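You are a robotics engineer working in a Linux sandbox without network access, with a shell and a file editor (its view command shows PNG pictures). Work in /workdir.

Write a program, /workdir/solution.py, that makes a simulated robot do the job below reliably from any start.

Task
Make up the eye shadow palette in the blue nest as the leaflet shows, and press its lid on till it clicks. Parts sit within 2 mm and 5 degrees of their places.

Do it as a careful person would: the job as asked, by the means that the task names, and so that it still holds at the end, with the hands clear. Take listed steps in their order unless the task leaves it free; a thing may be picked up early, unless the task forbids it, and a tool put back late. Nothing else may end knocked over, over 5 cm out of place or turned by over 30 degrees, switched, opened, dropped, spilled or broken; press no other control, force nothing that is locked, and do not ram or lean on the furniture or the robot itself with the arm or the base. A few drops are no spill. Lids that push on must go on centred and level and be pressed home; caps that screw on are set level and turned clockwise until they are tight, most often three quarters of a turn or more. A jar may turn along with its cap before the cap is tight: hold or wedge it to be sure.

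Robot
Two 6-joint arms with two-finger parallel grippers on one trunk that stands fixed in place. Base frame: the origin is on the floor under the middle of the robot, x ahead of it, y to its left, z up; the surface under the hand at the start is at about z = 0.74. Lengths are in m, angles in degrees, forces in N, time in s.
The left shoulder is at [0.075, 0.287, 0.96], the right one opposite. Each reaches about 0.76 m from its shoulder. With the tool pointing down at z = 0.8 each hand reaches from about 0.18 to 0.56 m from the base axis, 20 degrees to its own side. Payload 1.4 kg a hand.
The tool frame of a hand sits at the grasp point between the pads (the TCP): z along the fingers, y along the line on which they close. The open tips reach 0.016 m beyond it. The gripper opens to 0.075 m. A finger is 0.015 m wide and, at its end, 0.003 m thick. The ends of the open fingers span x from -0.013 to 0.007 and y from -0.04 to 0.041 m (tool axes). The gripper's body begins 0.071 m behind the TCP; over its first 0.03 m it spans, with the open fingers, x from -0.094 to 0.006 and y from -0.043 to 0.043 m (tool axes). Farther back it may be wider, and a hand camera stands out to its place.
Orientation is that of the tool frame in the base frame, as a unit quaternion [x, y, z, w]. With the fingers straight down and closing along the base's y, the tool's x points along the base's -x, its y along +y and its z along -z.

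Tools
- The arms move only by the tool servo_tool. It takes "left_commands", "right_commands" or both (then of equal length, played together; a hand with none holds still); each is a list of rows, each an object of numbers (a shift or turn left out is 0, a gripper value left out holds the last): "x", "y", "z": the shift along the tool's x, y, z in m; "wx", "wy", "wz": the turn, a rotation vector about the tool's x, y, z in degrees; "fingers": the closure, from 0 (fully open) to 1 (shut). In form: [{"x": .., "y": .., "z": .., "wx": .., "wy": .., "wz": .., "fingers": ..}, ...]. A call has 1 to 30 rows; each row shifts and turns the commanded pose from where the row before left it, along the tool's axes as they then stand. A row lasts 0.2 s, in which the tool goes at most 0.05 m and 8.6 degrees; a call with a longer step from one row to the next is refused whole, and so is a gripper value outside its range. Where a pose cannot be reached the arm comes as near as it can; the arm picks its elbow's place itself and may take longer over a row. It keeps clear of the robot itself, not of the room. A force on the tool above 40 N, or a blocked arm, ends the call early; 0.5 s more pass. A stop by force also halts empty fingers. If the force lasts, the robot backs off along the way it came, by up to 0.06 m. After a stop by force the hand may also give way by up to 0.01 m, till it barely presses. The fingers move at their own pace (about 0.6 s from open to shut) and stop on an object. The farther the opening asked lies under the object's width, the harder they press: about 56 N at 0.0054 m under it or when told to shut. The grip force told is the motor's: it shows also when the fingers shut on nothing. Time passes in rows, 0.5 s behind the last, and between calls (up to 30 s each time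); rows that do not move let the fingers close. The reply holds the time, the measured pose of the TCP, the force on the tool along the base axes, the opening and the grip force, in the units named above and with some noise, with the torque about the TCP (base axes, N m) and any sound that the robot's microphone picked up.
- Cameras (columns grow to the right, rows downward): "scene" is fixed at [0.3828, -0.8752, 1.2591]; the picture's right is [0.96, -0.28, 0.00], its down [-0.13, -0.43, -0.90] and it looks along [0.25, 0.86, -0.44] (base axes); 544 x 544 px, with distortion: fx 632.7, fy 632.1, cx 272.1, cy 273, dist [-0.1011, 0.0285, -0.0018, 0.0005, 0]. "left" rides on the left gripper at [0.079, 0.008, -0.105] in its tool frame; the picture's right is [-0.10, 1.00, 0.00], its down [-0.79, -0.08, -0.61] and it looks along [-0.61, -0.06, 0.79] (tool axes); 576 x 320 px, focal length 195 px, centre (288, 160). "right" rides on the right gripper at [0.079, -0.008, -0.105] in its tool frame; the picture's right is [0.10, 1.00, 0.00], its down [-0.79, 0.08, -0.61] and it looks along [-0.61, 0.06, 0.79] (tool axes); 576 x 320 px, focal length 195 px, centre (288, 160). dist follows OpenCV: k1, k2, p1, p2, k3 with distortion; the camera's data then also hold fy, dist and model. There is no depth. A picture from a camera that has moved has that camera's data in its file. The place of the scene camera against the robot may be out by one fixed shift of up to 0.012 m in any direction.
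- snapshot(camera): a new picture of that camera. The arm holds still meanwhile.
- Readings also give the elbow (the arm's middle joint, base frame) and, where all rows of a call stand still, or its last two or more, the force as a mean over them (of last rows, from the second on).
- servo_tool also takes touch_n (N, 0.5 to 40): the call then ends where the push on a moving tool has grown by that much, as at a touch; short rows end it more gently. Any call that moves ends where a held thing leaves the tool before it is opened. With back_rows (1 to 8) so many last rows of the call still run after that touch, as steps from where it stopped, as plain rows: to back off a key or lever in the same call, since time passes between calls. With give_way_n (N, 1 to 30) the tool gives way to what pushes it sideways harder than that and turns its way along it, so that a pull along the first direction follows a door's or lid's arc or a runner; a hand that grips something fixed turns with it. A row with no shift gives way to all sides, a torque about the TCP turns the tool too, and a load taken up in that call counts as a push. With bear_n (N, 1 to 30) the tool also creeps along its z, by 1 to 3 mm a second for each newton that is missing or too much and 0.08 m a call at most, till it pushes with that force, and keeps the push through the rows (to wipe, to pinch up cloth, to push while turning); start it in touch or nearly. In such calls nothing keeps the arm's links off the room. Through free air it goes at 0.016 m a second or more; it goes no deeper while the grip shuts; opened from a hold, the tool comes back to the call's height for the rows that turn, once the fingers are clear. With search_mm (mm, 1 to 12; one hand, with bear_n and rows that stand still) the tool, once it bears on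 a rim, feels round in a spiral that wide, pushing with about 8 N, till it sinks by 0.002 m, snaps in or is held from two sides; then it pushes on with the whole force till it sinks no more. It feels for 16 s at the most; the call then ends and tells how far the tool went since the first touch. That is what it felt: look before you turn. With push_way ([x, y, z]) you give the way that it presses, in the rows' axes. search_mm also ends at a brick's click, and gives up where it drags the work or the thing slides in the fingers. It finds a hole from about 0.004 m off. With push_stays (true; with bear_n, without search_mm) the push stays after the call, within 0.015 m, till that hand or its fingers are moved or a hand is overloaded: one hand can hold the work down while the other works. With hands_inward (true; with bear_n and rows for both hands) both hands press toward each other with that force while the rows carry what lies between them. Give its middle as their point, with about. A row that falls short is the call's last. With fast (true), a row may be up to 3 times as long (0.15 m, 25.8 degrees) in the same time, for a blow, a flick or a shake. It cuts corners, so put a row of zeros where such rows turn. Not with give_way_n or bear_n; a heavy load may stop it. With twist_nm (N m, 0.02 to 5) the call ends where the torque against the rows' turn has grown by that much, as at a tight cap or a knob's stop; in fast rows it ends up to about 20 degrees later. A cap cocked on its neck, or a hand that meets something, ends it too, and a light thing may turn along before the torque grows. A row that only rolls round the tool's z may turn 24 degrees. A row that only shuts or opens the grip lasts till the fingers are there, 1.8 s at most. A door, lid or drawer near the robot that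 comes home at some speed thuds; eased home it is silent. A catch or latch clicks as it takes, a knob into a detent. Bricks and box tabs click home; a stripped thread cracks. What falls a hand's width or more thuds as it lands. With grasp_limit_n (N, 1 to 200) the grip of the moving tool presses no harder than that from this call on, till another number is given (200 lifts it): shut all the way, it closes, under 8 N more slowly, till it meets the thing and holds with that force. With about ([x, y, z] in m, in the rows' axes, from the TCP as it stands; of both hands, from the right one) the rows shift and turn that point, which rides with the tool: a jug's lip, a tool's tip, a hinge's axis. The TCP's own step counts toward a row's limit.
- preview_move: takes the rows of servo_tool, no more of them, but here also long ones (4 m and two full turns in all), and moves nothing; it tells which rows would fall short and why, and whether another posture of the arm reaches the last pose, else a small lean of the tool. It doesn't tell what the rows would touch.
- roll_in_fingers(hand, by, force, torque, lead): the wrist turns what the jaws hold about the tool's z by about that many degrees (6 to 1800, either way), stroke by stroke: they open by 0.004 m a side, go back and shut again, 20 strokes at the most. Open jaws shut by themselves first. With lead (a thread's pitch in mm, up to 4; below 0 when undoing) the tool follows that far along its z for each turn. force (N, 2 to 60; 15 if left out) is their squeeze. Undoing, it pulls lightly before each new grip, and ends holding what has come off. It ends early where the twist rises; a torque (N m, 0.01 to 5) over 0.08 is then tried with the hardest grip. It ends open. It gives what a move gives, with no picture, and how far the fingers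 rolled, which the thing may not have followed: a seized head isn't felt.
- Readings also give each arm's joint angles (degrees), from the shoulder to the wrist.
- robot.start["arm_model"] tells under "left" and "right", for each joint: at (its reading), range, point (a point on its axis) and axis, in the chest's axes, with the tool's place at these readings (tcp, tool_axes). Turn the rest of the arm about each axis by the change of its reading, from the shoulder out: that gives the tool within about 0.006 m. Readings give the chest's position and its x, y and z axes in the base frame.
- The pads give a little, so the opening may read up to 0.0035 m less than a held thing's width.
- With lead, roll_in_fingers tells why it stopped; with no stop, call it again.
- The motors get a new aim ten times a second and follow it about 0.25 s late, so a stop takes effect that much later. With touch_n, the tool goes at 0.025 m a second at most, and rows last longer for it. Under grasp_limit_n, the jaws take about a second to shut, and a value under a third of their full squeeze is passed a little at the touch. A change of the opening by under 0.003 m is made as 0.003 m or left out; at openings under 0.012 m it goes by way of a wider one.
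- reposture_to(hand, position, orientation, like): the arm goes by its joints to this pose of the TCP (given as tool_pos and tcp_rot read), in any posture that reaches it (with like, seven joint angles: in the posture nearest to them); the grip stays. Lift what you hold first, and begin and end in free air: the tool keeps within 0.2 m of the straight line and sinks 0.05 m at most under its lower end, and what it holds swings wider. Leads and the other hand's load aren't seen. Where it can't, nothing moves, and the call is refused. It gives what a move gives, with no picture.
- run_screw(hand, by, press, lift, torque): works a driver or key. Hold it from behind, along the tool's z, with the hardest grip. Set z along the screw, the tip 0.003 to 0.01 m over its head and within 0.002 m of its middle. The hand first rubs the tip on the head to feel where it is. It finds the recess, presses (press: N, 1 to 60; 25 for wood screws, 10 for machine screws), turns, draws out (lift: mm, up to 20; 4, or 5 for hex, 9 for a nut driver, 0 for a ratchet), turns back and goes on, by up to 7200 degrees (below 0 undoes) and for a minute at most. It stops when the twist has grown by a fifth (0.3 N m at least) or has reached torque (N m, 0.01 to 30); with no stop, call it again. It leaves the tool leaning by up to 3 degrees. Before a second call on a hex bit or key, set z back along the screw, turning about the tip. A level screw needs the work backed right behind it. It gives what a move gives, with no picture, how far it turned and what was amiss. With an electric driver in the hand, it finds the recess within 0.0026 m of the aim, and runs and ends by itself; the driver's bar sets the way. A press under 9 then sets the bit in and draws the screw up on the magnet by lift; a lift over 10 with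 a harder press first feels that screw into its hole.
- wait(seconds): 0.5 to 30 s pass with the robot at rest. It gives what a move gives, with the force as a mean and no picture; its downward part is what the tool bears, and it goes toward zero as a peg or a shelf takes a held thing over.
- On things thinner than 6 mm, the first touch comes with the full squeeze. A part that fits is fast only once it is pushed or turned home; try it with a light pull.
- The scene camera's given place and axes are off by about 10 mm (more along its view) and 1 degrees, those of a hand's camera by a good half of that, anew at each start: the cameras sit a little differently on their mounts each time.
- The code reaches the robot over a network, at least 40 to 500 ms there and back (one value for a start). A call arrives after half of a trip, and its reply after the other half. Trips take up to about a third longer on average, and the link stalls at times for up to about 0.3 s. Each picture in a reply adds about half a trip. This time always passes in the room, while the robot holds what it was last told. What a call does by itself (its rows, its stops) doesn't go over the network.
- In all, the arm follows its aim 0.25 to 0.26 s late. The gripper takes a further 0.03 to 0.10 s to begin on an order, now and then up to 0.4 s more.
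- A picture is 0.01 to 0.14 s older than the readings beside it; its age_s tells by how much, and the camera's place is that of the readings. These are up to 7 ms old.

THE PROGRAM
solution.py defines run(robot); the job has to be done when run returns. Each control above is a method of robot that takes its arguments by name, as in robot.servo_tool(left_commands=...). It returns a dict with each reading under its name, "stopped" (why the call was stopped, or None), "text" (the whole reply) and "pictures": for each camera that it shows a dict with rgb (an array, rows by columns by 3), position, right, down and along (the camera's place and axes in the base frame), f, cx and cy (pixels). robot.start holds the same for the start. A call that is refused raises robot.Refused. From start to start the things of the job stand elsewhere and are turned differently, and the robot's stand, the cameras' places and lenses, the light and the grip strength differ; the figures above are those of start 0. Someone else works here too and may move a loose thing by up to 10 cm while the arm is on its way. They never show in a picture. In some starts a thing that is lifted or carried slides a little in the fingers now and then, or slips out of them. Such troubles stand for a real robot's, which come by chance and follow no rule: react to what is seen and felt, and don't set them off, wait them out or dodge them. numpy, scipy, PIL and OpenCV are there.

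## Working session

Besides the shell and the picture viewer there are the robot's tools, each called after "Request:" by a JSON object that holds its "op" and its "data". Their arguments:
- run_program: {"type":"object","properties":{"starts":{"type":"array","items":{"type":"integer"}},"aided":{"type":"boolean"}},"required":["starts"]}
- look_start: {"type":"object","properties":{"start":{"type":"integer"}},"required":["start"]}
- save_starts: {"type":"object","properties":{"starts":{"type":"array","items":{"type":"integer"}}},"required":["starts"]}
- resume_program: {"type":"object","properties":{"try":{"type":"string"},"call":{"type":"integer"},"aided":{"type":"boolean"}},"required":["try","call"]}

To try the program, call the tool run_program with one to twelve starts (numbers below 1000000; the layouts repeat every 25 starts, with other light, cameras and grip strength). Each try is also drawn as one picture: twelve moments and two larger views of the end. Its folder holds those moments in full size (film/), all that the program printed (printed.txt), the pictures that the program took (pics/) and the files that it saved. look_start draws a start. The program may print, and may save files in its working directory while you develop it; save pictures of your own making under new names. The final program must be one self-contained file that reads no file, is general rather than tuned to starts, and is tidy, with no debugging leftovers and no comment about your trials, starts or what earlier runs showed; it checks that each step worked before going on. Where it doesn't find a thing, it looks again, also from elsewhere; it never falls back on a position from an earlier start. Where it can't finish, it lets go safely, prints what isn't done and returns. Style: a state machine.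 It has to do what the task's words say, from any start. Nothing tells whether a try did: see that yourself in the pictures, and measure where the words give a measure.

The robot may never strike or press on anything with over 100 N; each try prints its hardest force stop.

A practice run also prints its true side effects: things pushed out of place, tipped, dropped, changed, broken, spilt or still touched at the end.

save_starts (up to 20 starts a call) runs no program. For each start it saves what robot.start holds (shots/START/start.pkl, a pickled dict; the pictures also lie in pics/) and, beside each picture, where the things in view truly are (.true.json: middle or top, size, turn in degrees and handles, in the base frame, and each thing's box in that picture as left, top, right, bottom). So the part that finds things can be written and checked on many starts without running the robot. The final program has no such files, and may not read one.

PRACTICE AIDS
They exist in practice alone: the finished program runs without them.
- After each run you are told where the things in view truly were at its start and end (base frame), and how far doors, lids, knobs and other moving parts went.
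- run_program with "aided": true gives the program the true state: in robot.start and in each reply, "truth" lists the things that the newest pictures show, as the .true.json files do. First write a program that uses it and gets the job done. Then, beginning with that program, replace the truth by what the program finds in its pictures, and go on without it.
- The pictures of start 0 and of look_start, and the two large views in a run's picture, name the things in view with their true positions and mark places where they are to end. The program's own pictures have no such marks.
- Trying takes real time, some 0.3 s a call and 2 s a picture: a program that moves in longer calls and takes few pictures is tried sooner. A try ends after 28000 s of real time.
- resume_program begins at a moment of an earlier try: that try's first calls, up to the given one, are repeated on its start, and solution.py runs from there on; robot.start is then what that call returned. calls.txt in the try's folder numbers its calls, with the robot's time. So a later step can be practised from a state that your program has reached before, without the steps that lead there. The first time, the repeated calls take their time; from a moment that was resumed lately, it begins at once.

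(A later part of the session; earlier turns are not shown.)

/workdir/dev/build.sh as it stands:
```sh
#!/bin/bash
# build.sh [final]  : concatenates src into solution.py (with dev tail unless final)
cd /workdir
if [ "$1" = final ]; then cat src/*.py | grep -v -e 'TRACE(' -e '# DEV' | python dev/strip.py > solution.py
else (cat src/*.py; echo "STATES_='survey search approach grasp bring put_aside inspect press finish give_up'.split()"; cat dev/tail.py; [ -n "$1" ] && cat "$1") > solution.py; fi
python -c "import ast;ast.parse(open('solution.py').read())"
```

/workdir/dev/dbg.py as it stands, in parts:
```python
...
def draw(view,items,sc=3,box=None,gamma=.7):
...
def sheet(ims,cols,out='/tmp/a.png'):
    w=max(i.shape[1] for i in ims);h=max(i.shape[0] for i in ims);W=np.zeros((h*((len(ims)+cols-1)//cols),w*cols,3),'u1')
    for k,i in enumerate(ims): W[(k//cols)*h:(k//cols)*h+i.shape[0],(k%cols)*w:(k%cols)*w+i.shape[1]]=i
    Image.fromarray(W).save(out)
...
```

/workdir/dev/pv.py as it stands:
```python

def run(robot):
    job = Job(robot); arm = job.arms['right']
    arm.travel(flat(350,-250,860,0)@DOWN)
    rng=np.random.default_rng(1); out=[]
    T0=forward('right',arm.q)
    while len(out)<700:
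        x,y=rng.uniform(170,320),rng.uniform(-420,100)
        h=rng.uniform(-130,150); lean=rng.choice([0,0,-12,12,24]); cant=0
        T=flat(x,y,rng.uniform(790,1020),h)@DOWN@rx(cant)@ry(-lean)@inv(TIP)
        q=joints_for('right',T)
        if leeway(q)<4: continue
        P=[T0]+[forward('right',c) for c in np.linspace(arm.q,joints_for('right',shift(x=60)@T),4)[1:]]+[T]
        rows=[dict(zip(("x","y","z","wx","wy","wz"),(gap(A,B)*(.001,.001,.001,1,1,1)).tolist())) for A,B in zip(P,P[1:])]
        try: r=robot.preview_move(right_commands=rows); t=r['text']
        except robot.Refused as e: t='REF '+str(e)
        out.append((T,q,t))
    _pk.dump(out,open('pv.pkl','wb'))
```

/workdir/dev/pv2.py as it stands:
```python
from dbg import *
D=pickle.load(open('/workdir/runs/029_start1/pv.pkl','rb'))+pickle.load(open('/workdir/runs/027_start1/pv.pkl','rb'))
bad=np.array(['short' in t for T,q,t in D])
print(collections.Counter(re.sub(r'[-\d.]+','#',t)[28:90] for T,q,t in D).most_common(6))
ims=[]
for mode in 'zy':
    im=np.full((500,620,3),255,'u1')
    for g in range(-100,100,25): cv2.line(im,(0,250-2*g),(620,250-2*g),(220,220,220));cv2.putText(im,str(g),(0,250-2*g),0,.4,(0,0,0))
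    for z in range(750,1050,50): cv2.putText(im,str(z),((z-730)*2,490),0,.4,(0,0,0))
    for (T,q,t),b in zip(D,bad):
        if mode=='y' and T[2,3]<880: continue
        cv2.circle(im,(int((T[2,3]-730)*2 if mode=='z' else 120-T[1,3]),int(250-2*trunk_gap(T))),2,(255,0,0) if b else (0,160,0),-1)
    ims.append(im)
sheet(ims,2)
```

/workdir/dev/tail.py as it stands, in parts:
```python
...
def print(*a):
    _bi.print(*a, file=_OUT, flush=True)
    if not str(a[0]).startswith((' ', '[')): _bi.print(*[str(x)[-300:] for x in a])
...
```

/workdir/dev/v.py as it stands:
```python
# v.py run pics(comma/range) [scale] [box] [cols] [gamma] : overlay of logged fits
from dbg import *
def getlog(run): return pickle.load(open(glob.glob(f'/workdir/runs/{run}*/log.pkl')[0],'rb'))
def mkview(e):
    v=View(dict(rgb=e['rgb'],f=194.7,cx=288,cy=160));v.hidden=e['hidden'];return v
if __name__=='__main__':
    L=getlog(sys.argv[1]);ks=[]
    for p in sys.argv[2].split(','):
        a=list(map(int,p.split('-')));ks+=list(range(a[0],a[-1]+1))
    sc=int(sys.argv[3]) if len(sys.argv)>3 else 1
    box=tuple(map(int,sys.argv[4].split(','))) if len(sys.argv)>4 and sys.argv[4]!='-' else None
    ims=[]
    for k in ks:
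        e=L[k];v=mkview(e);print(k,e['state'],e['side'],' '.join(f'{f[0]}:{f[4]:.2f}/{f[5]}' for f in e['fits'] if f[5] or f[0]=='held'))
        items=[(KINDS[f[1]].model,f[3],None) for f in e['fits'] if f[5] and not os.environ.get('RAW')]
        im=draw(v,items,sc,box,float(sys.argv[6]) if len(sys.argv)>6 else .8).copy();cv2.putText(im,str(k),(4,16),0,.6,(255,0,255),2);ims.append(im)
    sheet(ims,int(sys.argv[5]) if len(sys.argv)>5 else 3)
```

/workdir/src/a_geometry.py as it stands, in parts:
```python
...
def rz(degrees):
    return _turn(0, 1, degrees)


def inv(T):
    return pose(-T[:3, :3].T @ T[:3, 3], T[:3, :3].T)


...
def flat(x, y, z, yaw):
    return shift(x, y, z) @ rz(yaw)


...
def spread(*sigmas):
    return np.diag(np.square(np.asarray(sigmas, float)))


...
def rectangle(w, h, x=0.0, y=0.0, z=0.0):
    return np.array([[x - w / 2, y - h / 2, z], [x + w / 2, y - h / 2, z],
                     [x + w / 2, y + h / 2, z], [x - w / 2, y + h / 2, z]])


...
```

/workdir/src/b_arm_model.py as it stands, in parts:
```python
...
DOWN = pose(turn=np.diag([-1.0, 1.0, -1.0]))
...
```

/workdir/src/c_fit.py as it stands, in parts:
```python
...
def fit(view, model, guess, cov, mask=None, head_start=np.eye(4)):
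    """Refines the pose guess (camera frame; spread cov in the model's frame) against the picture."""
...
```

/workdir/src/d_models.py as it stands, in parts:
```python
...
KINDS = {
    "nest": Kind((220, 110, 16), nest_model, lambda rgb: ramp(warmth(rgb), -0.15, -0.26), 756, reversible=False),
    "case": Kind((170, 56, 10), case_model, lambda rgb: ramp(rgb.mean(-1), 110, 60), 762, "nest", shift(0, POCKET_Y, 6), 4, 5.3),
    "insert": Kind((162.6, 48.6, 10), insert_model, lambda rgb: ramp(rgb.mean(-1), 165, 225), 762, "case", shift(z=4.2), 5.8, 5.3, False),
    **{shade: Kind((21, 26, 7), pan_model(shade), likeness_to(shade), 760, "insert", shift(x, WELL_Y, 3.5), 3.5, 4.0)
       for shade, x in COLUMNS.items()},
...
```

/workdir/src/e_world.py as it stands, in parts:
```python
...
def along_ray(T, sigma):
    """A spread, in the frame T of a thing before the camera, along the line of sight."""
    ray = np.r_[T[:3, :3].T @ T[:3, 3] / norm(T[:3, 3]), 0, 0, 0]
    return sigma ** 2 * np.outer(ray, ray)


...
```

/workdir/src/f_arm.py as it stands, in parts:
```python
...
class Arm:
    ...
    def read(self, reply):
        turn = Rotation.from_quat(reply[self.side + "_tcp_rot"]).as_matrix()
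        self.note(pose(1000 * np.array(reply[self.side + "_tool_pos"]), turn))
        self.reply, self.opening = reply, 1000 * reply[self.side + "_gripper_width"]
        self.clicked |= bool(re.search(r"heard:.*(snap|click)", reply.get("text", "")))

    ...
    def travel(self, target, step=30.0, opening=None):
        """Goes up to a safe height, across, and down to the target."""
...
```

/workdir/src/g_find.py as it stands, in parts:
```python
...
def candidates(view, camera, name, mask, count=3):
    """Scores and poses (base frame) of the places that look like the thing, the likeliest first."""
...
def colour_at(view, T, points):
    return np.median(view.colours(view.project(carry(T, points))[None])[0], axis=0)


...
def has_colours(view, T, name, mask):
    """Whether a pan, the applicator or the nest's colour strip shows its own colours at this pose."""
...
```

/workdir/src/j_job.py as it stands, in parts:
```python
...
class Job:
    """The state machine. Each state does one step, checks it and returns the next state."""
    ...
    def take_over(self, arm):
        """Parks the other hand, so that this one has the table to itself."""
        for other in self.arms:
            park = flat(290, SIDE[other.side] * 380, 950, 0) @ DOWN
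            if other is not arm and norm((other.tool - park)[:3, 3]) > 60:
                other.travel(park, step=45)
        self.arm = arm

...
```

View /tmp/a.png

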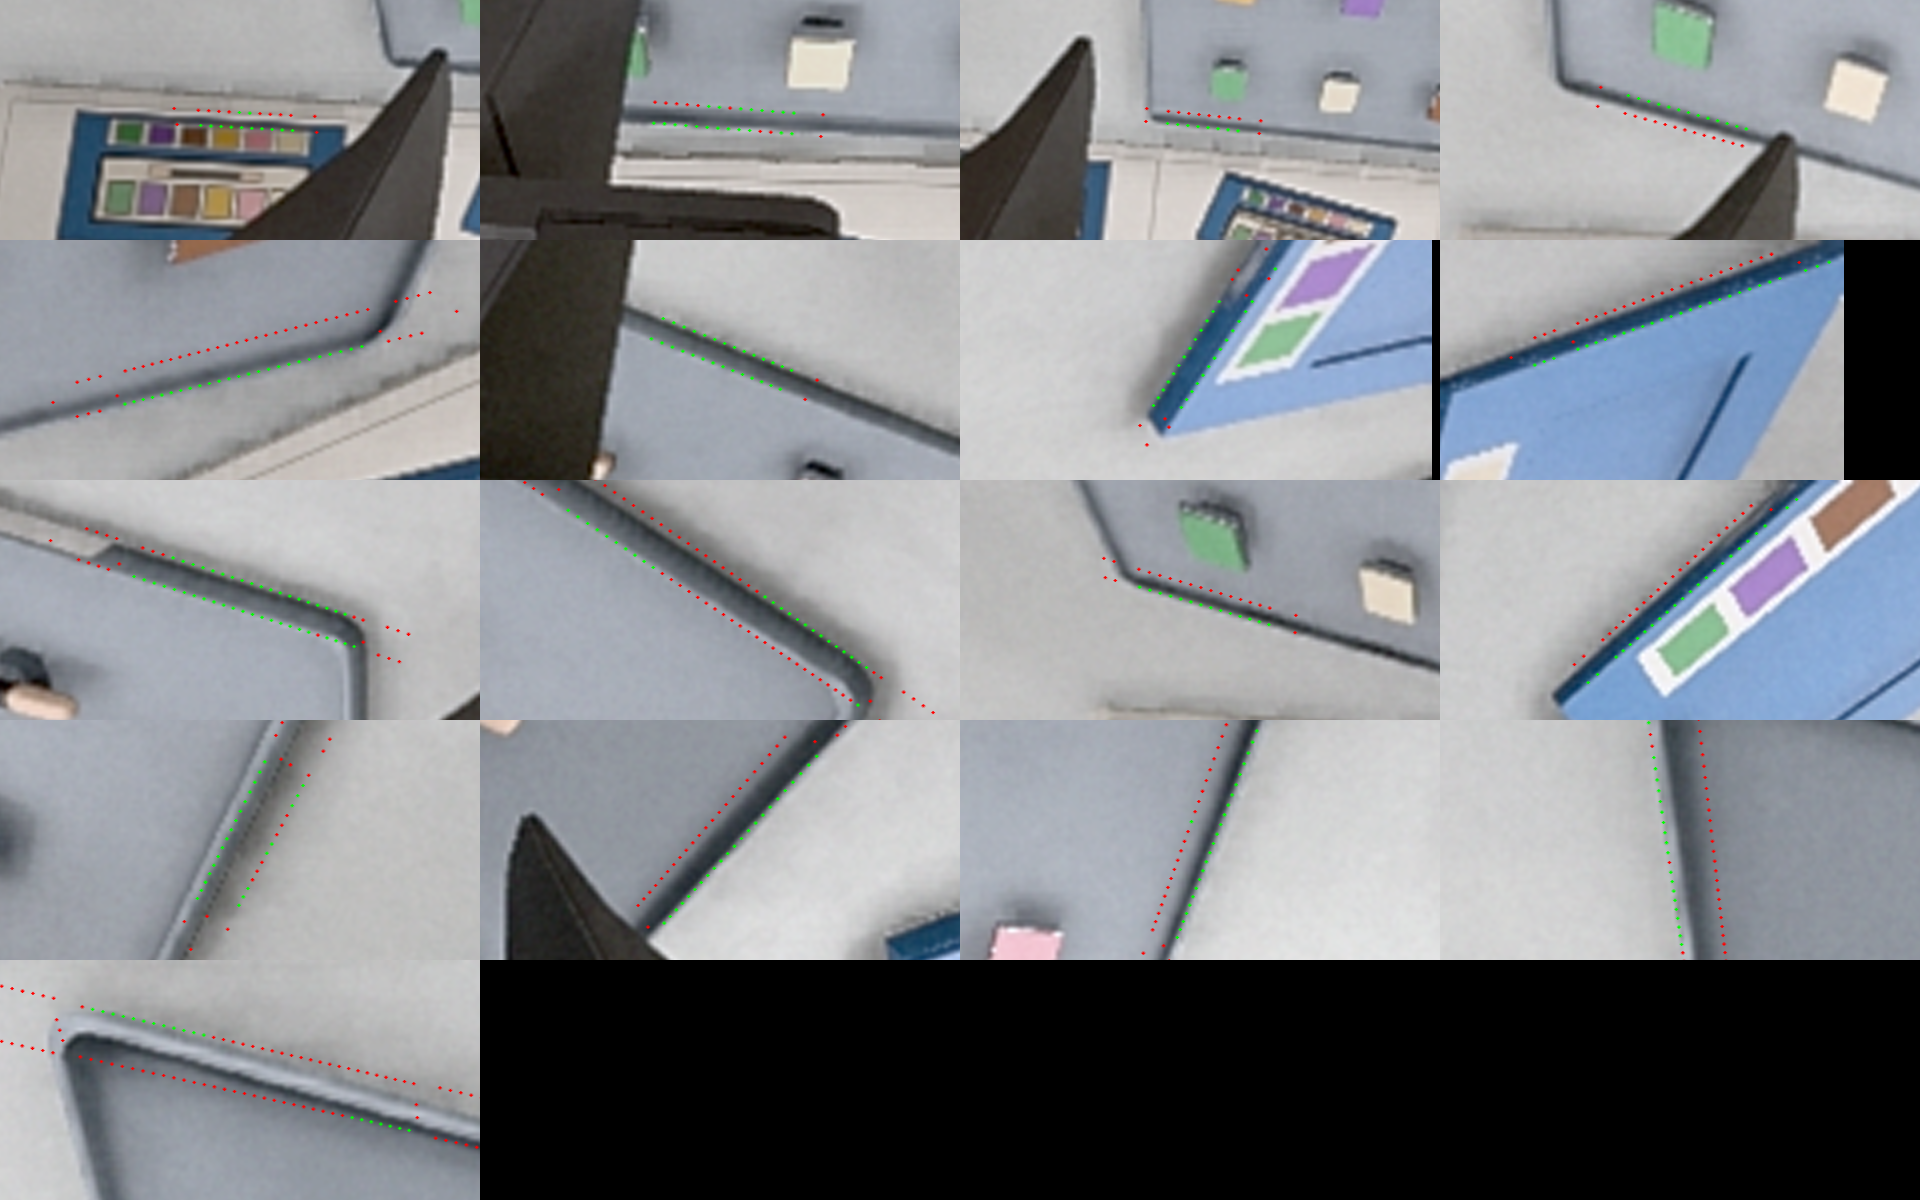

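```bash
cd /workdir && sed -i "s/job.arms\['right'\]/job.arms[1]/" dev/pv.py && sed -i 's/029_start1/030_start1/' dev/pv2.py && dev/build.sh dev/pv.py
```

```text
(no output)
```

Request:
{"op": "run_program", "data": {"starts": [1], "aided": true}}

```text
start 1: the program ran to its end; ended at 246 s after 701 calls; force stops 0; side effects: none; picture: runs/030_start1/film.png
truly, at the start (base frame, m): palette nest middle [0.409, -0.007, 0.748], turned -50.0 degrees; palette case middle [0.467, 0.409, 0.757], turned -106.0 degrees; palette insert middle [0.552, 0.385, 0.757], turned -106.0 degrees; eye shadow pan middle [0.619, -0.257, 0.756], turned -106.0 degrees; eye shadow pan middle [0.6, -0.322, 0.756], turned -106.0 degrees; eye shadow pan middle [0.581, -0.388, 0.756], turned -106.0 degrees; eye shadow pan middle [0.542, -0.235, 0.756], turned -106.0 degrees; eye shadow pan middle [0.523, -0.301, 0.756], turned -106.0 degrees; eye shadow pan middle [0.505, -0.366, 0.756], turned -106.0 degrees; shadow applicator middle [0.441, -0.277, 0.756], turned -106.0 degrees; palette lid middle [0.636, 0.36, 0.757], turned -106.0 degrees; gift box middle [0.19, 0.74, 0.885], turned 0.0 degrees; yellow t-shirt middle [0.31, -0.686, 0.775], its own corners (two of the hem, then the upper outer ends) [[0.305, -0.767, 0.742], [0.287, -0.691, 0.741], [0.408, -0.67, 0.741], [0.237, -0.747, 0.743]], the middle of its top edge [0.362, -0.594, 0.742], 17% lying open; gift box lid middle [0.19, 0.817, 0.977], turned to 110.0 degrees (shut 0.0, open 115.0); small parcel middle [0.4, 0.8, 0.9], turned 0.0 degrees; first palette tray middle [0.552, 0.385, 0.75], turned -106.0 degrees
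truly, at the end (base frame, m): palette nest middle [0.409, -0.007, 0.748], turned -50.0 degrees; palette case middle [0.467, 0.409, 0.757], turned -106.0 degrees; palette insert middle [0.552, 0.385, 0.757], turned -106.0 degrees; eye shadow pan middle [0.619, -0.257, 0.756], turned -106.0 degrees; eye shadow pan middle [0.6, -0.322, 0.756], turned -106.0 degrees; eye shadow pan middle [0.581, -0.388, 0.756], turned -106.0 degrees; eye shadow pan middle [0.542, -0.235, 0.756], turned -106.0 degrees; eye shadow pan middle [0.523, -0.301, 0.756], turned -106.0 degrees; eye shadow pan middle [0.505, -0.366, 0.756], turned -106.0 degrees; shadow applicator middle [0.441, -0.277, 0.756], turned -106.0 degrees; palette lid middle [0.636, 0.36, 0.757], turned -106.0 degrees; second palette tray middle [0.518, -0.299, 0.746], turned -106.0 degrees; gift box middle [0.19, 0.74, 0.885], turned 0.0 degrees; gift box lid middle [0.19, 0.817, 0.977], turned to 110.0 degrees (shut 0.0, open 115.0); small parcel middle [0.4, 0.8, 0.9], turned 0.0 degrees; first palette tray middle [0.552, 0.385, 0.75], turned -106.0 degrees
truly, parts that move: gift box lid turns from 0 (shut) to 115 (open) degrees: 110 at the start, 110 to 110 on the way, 110 at the end
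```

```bash
cd /workdir/dev && python pv2.py
```

```text
[('', 1152), (" row # (row #: the arm would meet the robot's body; short by #", 237), (" row #, # (row #: the arm would meet the robot's body; short b", 8), (' row # (row #: joint # at its end (# is at the shoulder); shor', 3)]
```

View /tmp/a.png

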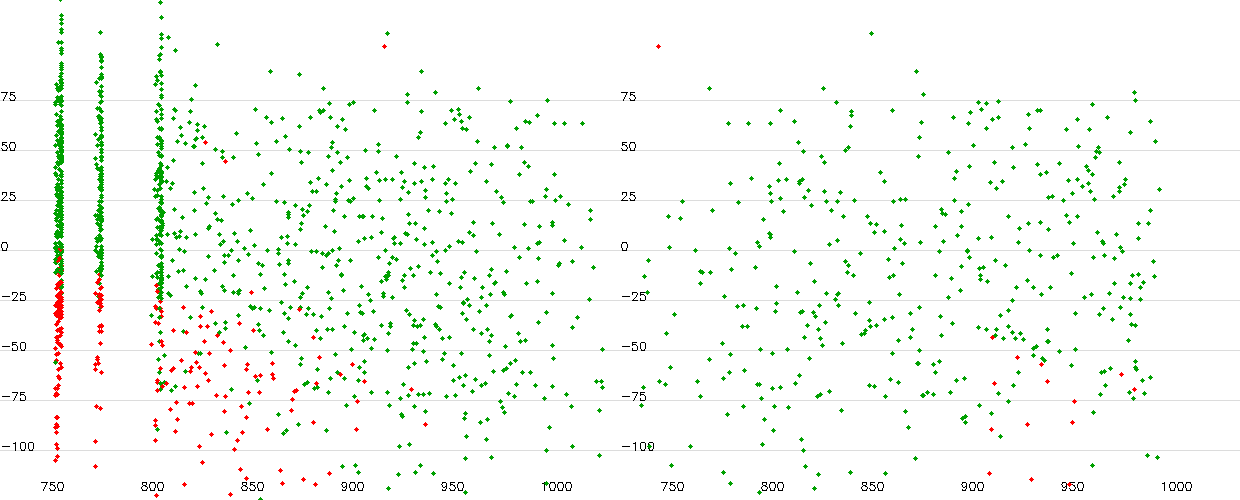

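```bash
cd /workdir/dev && grep -n -A6 'search brown' ../runs/028_start14/dev.txt | head -20 | cut -c1-160; cat > t14.py <<'E'
from v import *
L=getlog('028_start14');ks=[k for k,e in enumerate(L) if e['state']=='search brown'][:6];ims=[]
for k in ks:
    e=L[k];v=mkview(e);name='brown'
    for sc,pl in candidates(v,e['cam'],name,v.hidden):
        g=inv(e['cam'])@pl;o=[]
        for t in(0,90):
            f=fit(v,KINDS[name].model,g@rz(t),spread(2,2,1,3,3,8)+along_ray(g,8));o.append((round(f.share,2),f.count,has_colours(v,f.T,name,v.hidden)))
        print(k,round(sc,2),pl[:2,3],o,colour_at(v,f.T,rectangle(5,6)).round())
    ims.append(draw(v,[],1))
sheet(ims,3)
E
python t14.py
```

```text
139:[search brown c298 p123]
140-Stopped: the brown is nowhere to be seen
141-[give_up brown c333 p140]
142-Not done: brown, purple, green, applicator, lid, pressing the lid on
143-[finish brown c333 p140]
123 0.46 [ 638. -298.] [(1.0, 12, True), (0.57, 7, True)] [137.  88.  64.]
124 0.52 [ 642. -302.] [(1.0, 21, True), (0.47, 11, True)] [127.  82.  60.]
125 0.38 [ 636. -300.] [(0.75, 6, True), (0.75, 6, True)] [130.  83.  59.]
126 0.24 [ 638. -294.] [(0.65, 4, True), (0.71, 6, True)] [122.  79.  60.]
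127 0.24 [ 638. -300.] [(1.0, 6, True), (0.65, 4, True)] [118.  75.  55.]
128 0.29 [448.  38.] [(0.77, 15, True), (0.54, 11, True)] [143.  92.  69.]
128 0.28 [ 634. -292.] [(0.0, 0, True), (0.79, 5, True)] [136.  90.  70.]
```

View /tmp/a.png

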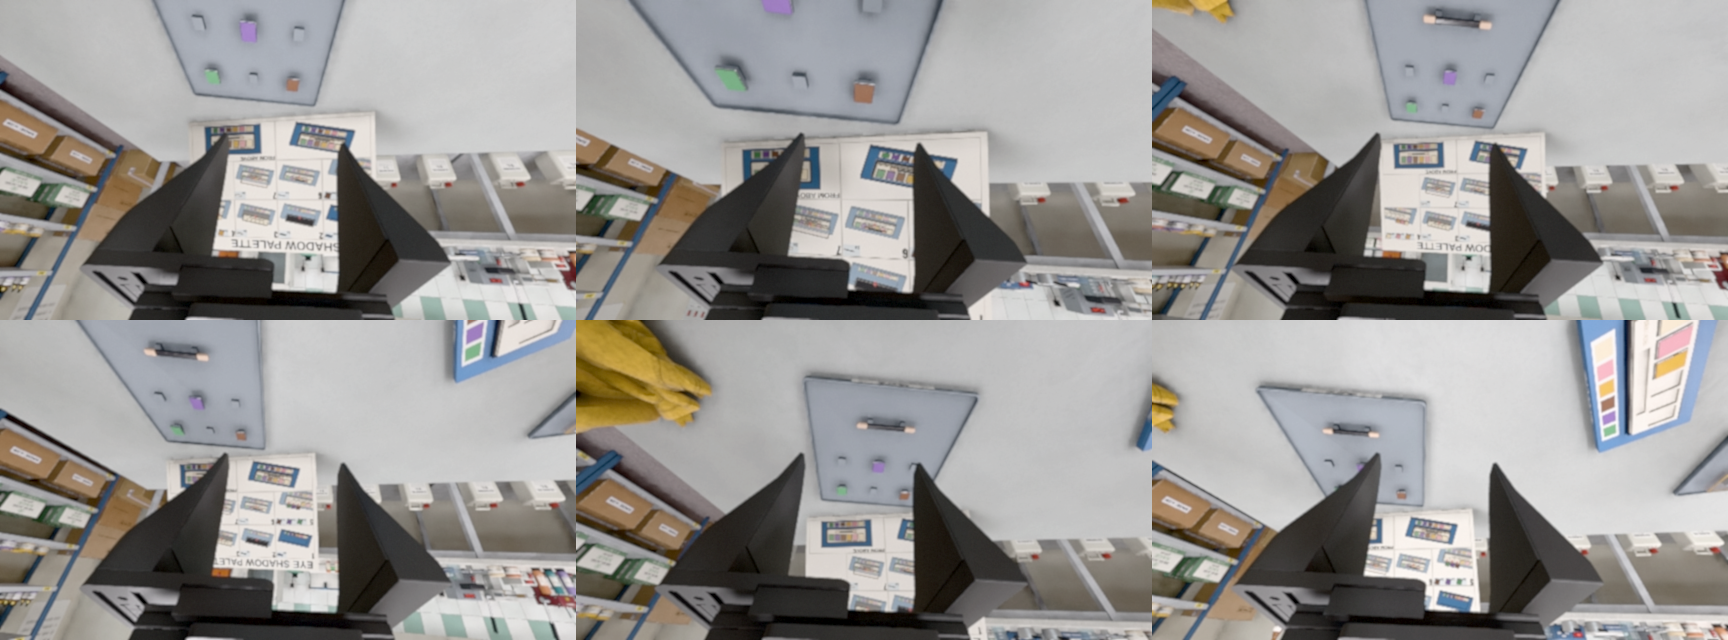

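```bash
cd /workdir/dev && sed -n '7,52p' ../runs/028_start7/dev.txt | cut -c1-130; python v.py 028_start7 11-28 | cut -c1-120
```

```text
[survey None c12 p5]
[search case c17 p7]
  plan left 4 True (0, -8, 0, 14) [476.2 -48.7]
[approach case c21 p9]
  off [-0.8 -1.4  0.6 -0.1  0.1 -0.1] -0.7
[grasp case c28 p12]
  width 55.1 38.5
  rise -0.9
[bring case c33 p13]
  in hand [ 0.3 -0.6  1.2 -1.8  1.2 -0.2]
  down  [  5.3 -20.1   5.8  -3.6  -1.7   0.2] 10.0 [0. 0. 0.]
  down  [  4.9 -20.    6.3  -3.8  -1.6   0.1] 10.5 [-4.1  5.  -0.2]
  down  [  3.8 -20.1   5.7  -5.8  -1.7   0. ] 11.0 [-5.   5.  -0.3]
  down  [ -1.  -11.6   2.4  -4.5  -0.1  -0.4] 4.7 [-5.   5.  -0.3]
  down  [-1.  -2.4  2.4 -2.6 -0.3 -0.3] 4.1 [-4.6  5.  -0.2]
  down  [-3.   0.5  2.6  0.3  1.1 -0.2] 4.4 [-4.3  5.  -0.1]
  down  [-2.9 -0.7  2.5 -0.6  1.   0. ] 4.3 [-3.3  4.8 -0. ]
  down  [-3.  -0.7  2.8 -0.7  1.1 -0. ] 4.7 [-2.3  5.  -0. ]
  down  [-2.6 -0.2  3.3 -0.9  1.8  0. ] 6.5 [-1.2  5.  -0. ]
  down  [-2.6 -0.1  3.6 -1.3  1.8  0. ] 7.0 [-0.3  5.  -0. ]
  down  [-2.6 -0.2  3.7 -1.1  1.9 -0. ] 7.1 [ 0.6  5.  -0. ]
  down  [-3.1 -0.5  3.1 -1.6  1.3  0.2] 5.8 [ 1.5  5.  -0. ]
  down  [-2.2  0.3  3.2 -0.5  1.1  0.2] 5.1 [ 2.6  5.  -0.1]
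  down  [ 0.7 -0.5 -0.2 -0.6  1.  -0.1] 1.6 [ 3.4  4.9 -0.2]
[inspect case c69 p29]
  lies  case [ 0.  -1.1 -1.  -0.4 -0.4  0.1]
  lies  case [ 0.  -1.1 -1.  -0.4 -0.4  0.1]
  plan left 6 True (0, -8, 0, 14) [474.5 -45.3]
[approach insert c70 p30]
  off [-0.5  1.4 -0.  -0.1 -0.1 -0. ] -0.1
[grasp insert c77 p33]
  width 47.9 35.4
  rise -0.9
[bring insert c82 p34]
[search nest c84 p35]
[bring insert c94 p40]
  in hand [ 0.4  0.1 -0.2  0.2  0.1  0.2]
  down  [-2.   5.   9.5  0.8  0.6  0.1] 10.7 [0. 0. 0.]
  down  [-2.   0.4  9.3  1.   0.9  0.1] 11.0 [ 1.5 -3.8 -0.1]
  down  [-0.5 -0.2  9.1  0.9  0.8 -0. ] 10.6 [ 2.4 -4.  -0.2]
  down  [1.5 0.1 9.3 0.8 0.9 0.2] 11.0 [ 2.6 -3.9 -0.2]
  down  [ 2.2  0.9  9.3  0.9  0.6 -0.2] 10.6 [ 2.  -3.9 -0.2]
  down  [ 2.   0.4  9.4  0.7  0.6 -0.1] 10.6 [ 1.3 -4.2 -0.1]
  down  [-1.   0.8  9.1  1.3  0.7  0.2] 10.7 [ 0.6 -4.3 -0.1]
  down  [-0.3 -1.1  9.4  0.9  1.  -0.1] 11.2 [ 0.9 -4.6 -0.2]
  down  [ 1.1 -1.3  9.5  0.8  0.5  0.1] 10.5 [ 1.  -4.2 -0.1]
11 approach case left case:0.83/246 insert:1.00/264
12 grasp case left held:0.83/216
13 bring case left held:0.82/225 nest:0.97/203
14 bring case left held:0.79/218 nest:0.98/181
15 bring case left held:0.79/226 nest:0.80/136
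16 bring case left held:0.73/208 nest:0.77/136
17 bring case left held:0.71/208 nest:0.74/132
18 bring case left held:0.74/225 nest:0.99/180
19 bring case left held:0.72/219 nest:1.00/277
20 bring case left held:0.77/232 nest:0.99/230
21 bring case left held:0.70/208 nest:0.99/236
22 bring case left held:0.70/205 nest:1.00/236
23 bring case left held:0.69/197 nest:0.99/234
24 bring case left held:0.69/198 nest:0.99/233
25 bring case left held:0.69/198 nest:1.00/235
26 bring case left held:0.69/201 nest:1.00/235
27 bring case left held:0.81/242 nest:1.00/231
28 bring case left held:0.67/203 nest:0.99/237
```

```bash
cd /workdir/dev && python v.py 028_start7 13,14,15,18,19,28,29,34,40 1 - 3 >/dev/null; python - <<'E'
from v import *
L=getlog('028_start7')
for k in (12,13,14,15,17,18,19,22,28,29,33,34):
    e=L[k];print(k,e['q'].round(),[(t['name'][8:],np.round(np.array(t['centre'])*1e3).tolist(),t['yaw'],t['tilt']) for t in e['truth'] if t['name'][8:] in('nest','case')])
E
```

```text
12 [19. 44. 88. 53. -7. 57.] [('nest', [477.0, -33.0, 748.0], -149.0, 0), ('case', [438.0, 381.0, 782.0], -103.0, 0)]
13 [ -45.   71.   34.   72.    7. -105.] [('nest', [477.0, -33.0, 748.0], -149.0, 0), ('case', [483.0, -40.0, 783.0], 31.0, 2)]
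14 [ -45.   80.   21.   83.    7. -105.] [('nest', [477.0, -33.0, 748.0], -149.0, 0), ('case', [467.0, -26.0, 762.0], 31.0, 6)]
15 [ -45.   84.   14.   88.    9. -104.] [('nest', [477.0, -33.0, 748.0], -149.0, 0), ('case', [466.0, -25.0, 762.0], 32.0, 7)]
17 [ -46.   82.   19.   85.   11. -104.] [('nest', [477.0, -33.0, 748.0], -149.0, 0), ('case', [467.0, -24.0, 762.0], 31.0, 7)]
18 [ -46.   82.   20.   82.   13. -104.] [('nest', [477.0, -33.0, 748.0], -149.0, 0), ('case', [476.0, -29.0, 760.0], 31.0, 5)]
19 [ -46.   81.   21.   79.   12. -104.] [('nest', [477.0, -33.0, 748.0], -149.0, 0), ('case', [480.0, -37.0, 760.0], 31.0, 2)]
22 [ -46.   82.   19.   80.   12. -103.] [('nest', [477.0, -33.0, 748.0], -149.0, 0), ('case', [483.0, -38.0, 760.0], 31.0, 2)]
28 [ -47.   85.   14.   83.   13. -103.] [('nest', [477.0, -33.0, 748.0], -149.0, 0), ('case', [480.0, -40.0, 758.0], 31.0, 2)]
29 [ -47.   85.   14.   84.   14. -103.] [('nest', [477.0, -32.0, 748.0], -149.0, 0), ('case', [480.0, -39.0, 757.0], 31.0, 0)]
33 [   1.   50.   77.   52.    8. -104.] [('nest', [474.0, -18.0, 748.0], -144.0, 0), ('case', [542.0, -59.0, 758.0], 94.0, 9)]
34 [ -45.   70.   35.   73.    7. -105.] [('nest', [474.0, -18.0, 748.0], -144.0, 0), ('case', [542.0, -59.0, 758.0], 94.0, 9)]
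```

View /tmp/a.png

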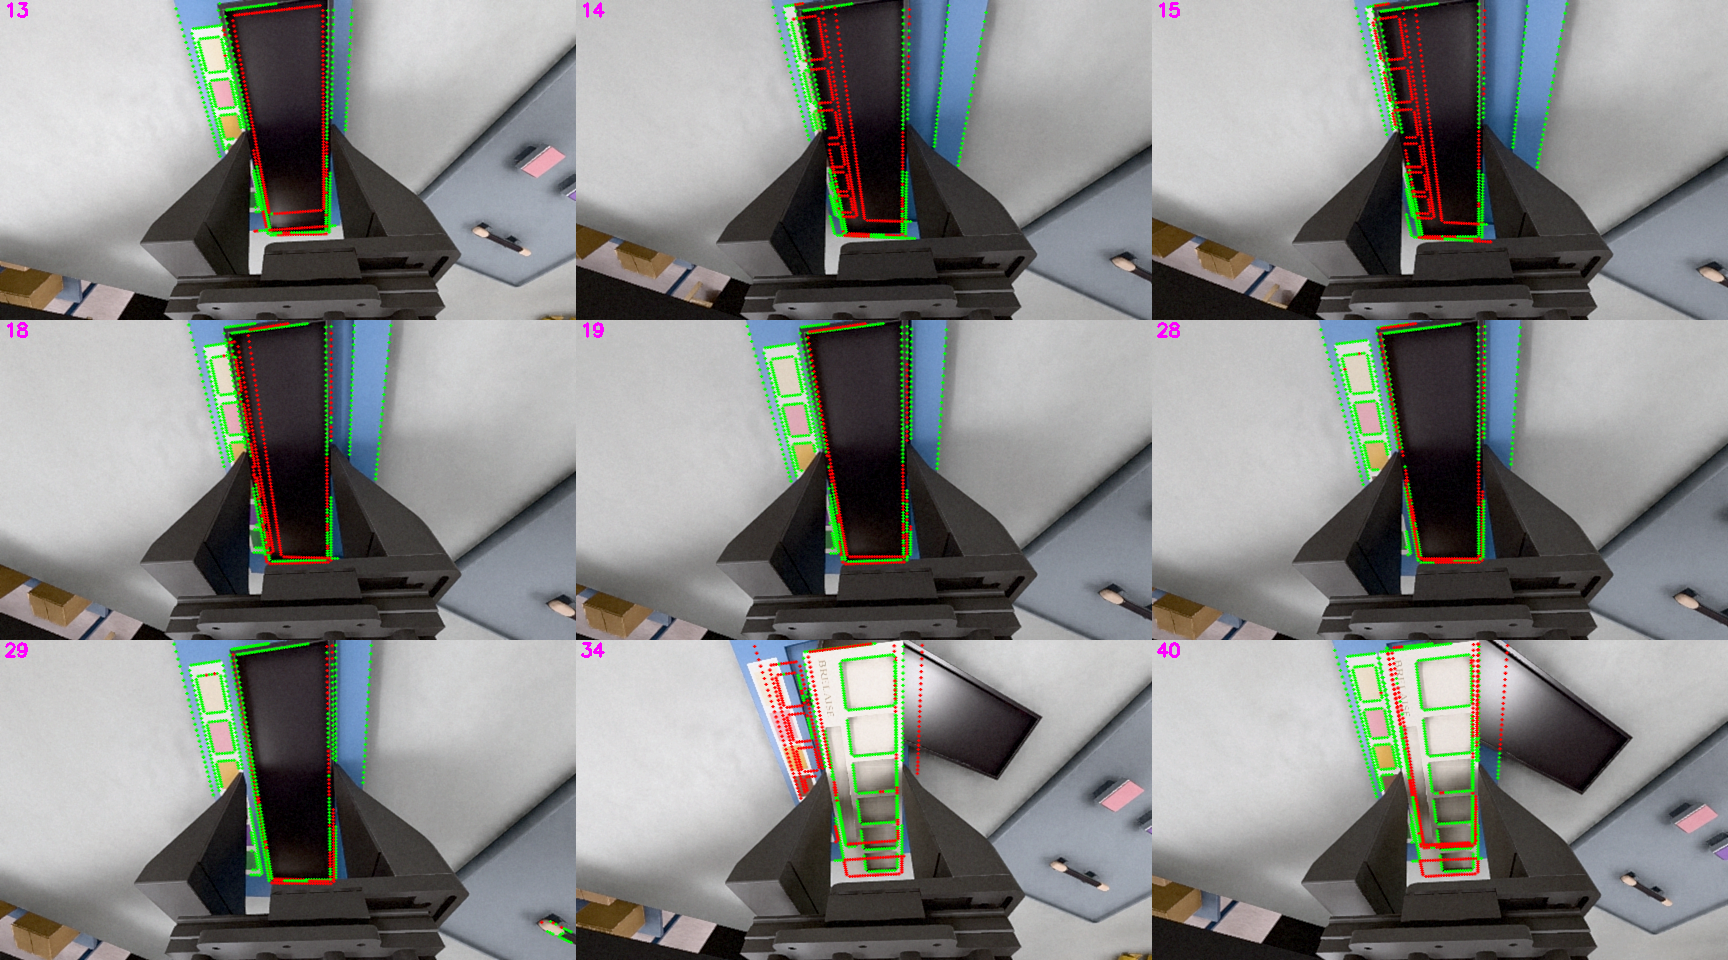

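```bash
cd /workdir && cat > dev/x4.py <<'E'

def run(robot):
    job = Job(robot); arm = job.arms[0]
    print('R',[j['range'] for j in robot.start['arm_model']['left']['joints']] if 'joints' in robot.start['arm_model']['left'] else list(robot.start['arm_model']['left']))
    job.take_over(arm)
    arm.travel(flat(440,0,830,-150)@DOWN)
    u=np.array([.78,-.62,0]);T=arm.tool;R=T[:3,:3].T
    def mv(v,n):
        d=R@v/1000;r=robot.servo_tool(left_commands=[dict(x=d[0],y=d[1],z=d[2])]*n+[{},{}]);arm.read(r)
        print('M',(v*n).round(),(arm.tool-T)[:3,3],arm.q[1:4],r['left_joint angles'][1:5], r['stopped'],[l for l in r['text'].split('\n') if not re.match(r'\w+[ a-z]*: [\[\d-]',l)][:2])
    for k in range(9): mv(u*3,3)
    for k in range(3): mv(-u*3,5)
    mv(np.array([0,0,5.]),6)
E
dev/build.sh dev/x4.py
```

```text
(no output)
```

Request:
{"op": "run_program", "data": {"starts": [7], "aided": true}}

```text
start 7: the program ran to its end; ended at 28 s after 15 calls; force stops 0; side effects: none; picture: runs/031_start7/film.png
truly, at the start (base frame, m): palette nest middle [0.477, -0.033, 0.748], turned -149.0 degrees; palette case middle [0.438, 0.382, 0.757], turned -103.0 degrees; palette insert middle [0.524, 0.362, 0.757], turned -103.0 degrees; eye shadow pan middle [0.638, -0.249, 0.756], turned -90.0 degrees; eye shadow pan middle [0.638, -0.317, 0.756], turned -90.0 degrees; eye shadow pan middle [0.638, -0.385, 0.756], turned -90.0 degrees; eye shadow pan middle [0.558, -0.249, 0.756], turned -90.0 degrees; eye shadow pan middle [0.558, -0.317, 0.756], turned -90.0 degrees; eye shadow pan middle [0.558, -0.385, 0.756], turned -90.0 degrees; shadow applicator middle [0.473, -0.317, 0.756], turned -90.0 degrees; palette lid middle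 [0.61, 0.343, 0.757], turned -103.0 degrees; yellow t-shirt middle [0.31, -0.686, 0.775], its own corners (two of the hem, then the upper outer ends) [[0.305, -0.767, 0.742], [0.287, -0.691, 0.741], [0.408, -0.67, 0.741], [0.237, -0.747, 0.743]], the middle of its top edge [0.362, -0.594, 0.742], 17% lying open; gift box middle [0.19, 0.74, 0.885], turned 0.0 degrees; first palette tray middle [0.524, 0.362, 0.75], turned -103.0 degrees; gift box lid middle [0.19, 0.817, 0.977], turned to 110.0 degrees (shut 0.0, open 115.0); small parcel middle [0.4, 0.8, 0.9], turned 0.0 degrees
truly, at the end (base frame, m): palette nest middle [0.477, -0.033, 0.748], turned -149.0 degrees; palette case middle [0.438, 0.382, 0.757], turned -103.0 degrees; palette insert middle [0.524, 0.362, 0.757], turned -103.0 degrees; eye shadow pan middle [0.638, -0.249, 0.756], turned -90.0 degrees; eye shadow pan middle [0.638, -0.317, 0.756], turned -90.0 degrees; eye shadow pan middle [0.638, -0.385, 0.756], turned -90.0 degrees; eye shadow pan middle [0.558, -0.249, 0.756], turned -90.0 degrees; eye shadow pan middle [0.558, -0.317, 0.756], turned -90.0 degrees; eye shadow pan middle [0.558, -0.385, 0.756], turned -90.0 degrees; shadow applicator middle [0.473, -0.317, 0.756], turned -90.0 degrees; palette lid middle [0.61, 0.343, 0.757], turned -103.0 degrees; second palette tray middle [0.553, -0.317, 0.746], turned -90.0 degrees; yellow t-shirt middle [0.31, -0.686, 0.775], its own corners (two of the hem, then the upper outer ends) [[0.305, -0.767, 0.742], [0.287, -0.691, 0.741], [0.408, -0.67, 0.741], [0.237, -0.747, 0.743]], the middle of its top edge [0.362, -0.594, 0.742], 17% lying open; first palette tray middle [0.524, 0.362, 0.75], turned -103.0 degrees
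truly, parts that move: gift box lid turns from 0 (shut) to 115 (open) degrees: 110 at the start, 110 to 110 on the way, 110 at the end
R ['at', 'range', 'point', 'axis', 'slides', 'tcp', 'tool_axes']
M [ 7. -6.  0.] [ 7.1 -6.9  0.5] [52.5 62.2 64.8] [52.6, 0.0, 62.2, 64.8] None ["left joints allow a turn about the tool's z of: [10.0, -70.0]"]
M [ 7. -6.  0.] [ 13.7 -12.5   0.6] [55.1 57.4 67. ] [55.1, 0.0, 57.4, 67.0] None ["left joints allow a turn about the tool's z of: [10.0, -50.0]"]
M [ 7. -6.  0.] [ 20.5 -18.4   1.1] [57.9 52.1 69.4] [57.9, 0.0, 52.0, 69.5] None ["left joints allow a turn about the tool's z of: [10.0, -40.0]"]
M [ 7. -6.  0.] [ 27.8 -24.2   0.7] [61.5 45.2 72.8] [61.4, 0.0, 45.4, 72.7] None ["left joints allow a turn about the tool's z of: [10.0, -20.0]"]
M [ 7. -6.  0.] [ 34.7 -29.5   0.2] [65.6 37.4 76.5] [65.6, 0.0, 37.3, 76.6] None ["left joints allow a turn about the tool's z of: [10.0, -10.0]"]
M [ 7. -6.  0.] [ 41.7 -36.2   1.1] [73.9 20.6 85. ] [73.4, 0.0, 21.9, 84.3] None ["left joints allow a turn about the tool's z of: [10.0, 0.0]"]
M [ 7. -6.  0.] [ 43.2 -37.6   1. ] [77.4 13.8 88.2] [75.9, 0.0, 16.6, 86.7] None ['left hand out of reach, approached as far as the arm can: row 2 (row 2: joint 4 at its end (1 is at the shoulder); short by 0.004 m and 0.0 degrees)', "left joints allow a turn about the tool's z of: [10.0, 0.0]"]
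M [ 7. -6.  0.] [ 42.  -35.6  -7.8] [76.7 17.2 86.4] [76.7, 0.0, 17.1, 86.5] None ['left hand out of reach, approached as far as the arm can: row 2 (row 2: joint 4 at its end (1 is at the shoulder); short by 0.005 m and 0.0 degrees)', "left joints allow a turn about the tool's z of: [10.0, 0.0]"]
M [ 7. -6.  0.] [ 43.  -36.   -8.1] [77.3 15.9 86.9] [76.7, 0.0, 17.1, 86.2] None ['left hand out of reach, approached as far as the arm can: row 2 (row 2: joint 4 at its end (1 is at the shoulder); short by 0.005 m and 0.0 degrees)', "left joints allow a turn about the tool's z of: [10.0, 0.0]"]
M [-12.   9.  -0.] [ 31.5 -26.5  -7.5] [64.1 42.  73.7] [64.2, 0.0, 41.9, 73.8] None ["left joints allow a turn about the tool's z of: [10.0, -20.0]"]
M [-12.   9.  -0.] [ 21.  -16.7  -7.6] [58.7 52.5 68.7] [58.7, 0.0, 52.5, 68.7] None ["left joints allow a turn about the tool's z of: [10.0, -40.0]"]
M [-12.   9.  -0.] [ 9.1 -6.5 -8. ] [53.8 61.8 64.3] [53.8, 0.0, 61.9, 64.2] None ["left joints allow a turn about the tool's z of: [10.0, -60.0]"]
M [ 0.  0. 30.] [10.2 -7.1 20.4] [52.5 57.7 69.5] [52.4, 0.0, 57.8, 69.4] None ["left joints allow a turn about the tool's z of: [10.0, -50.0]"]
```

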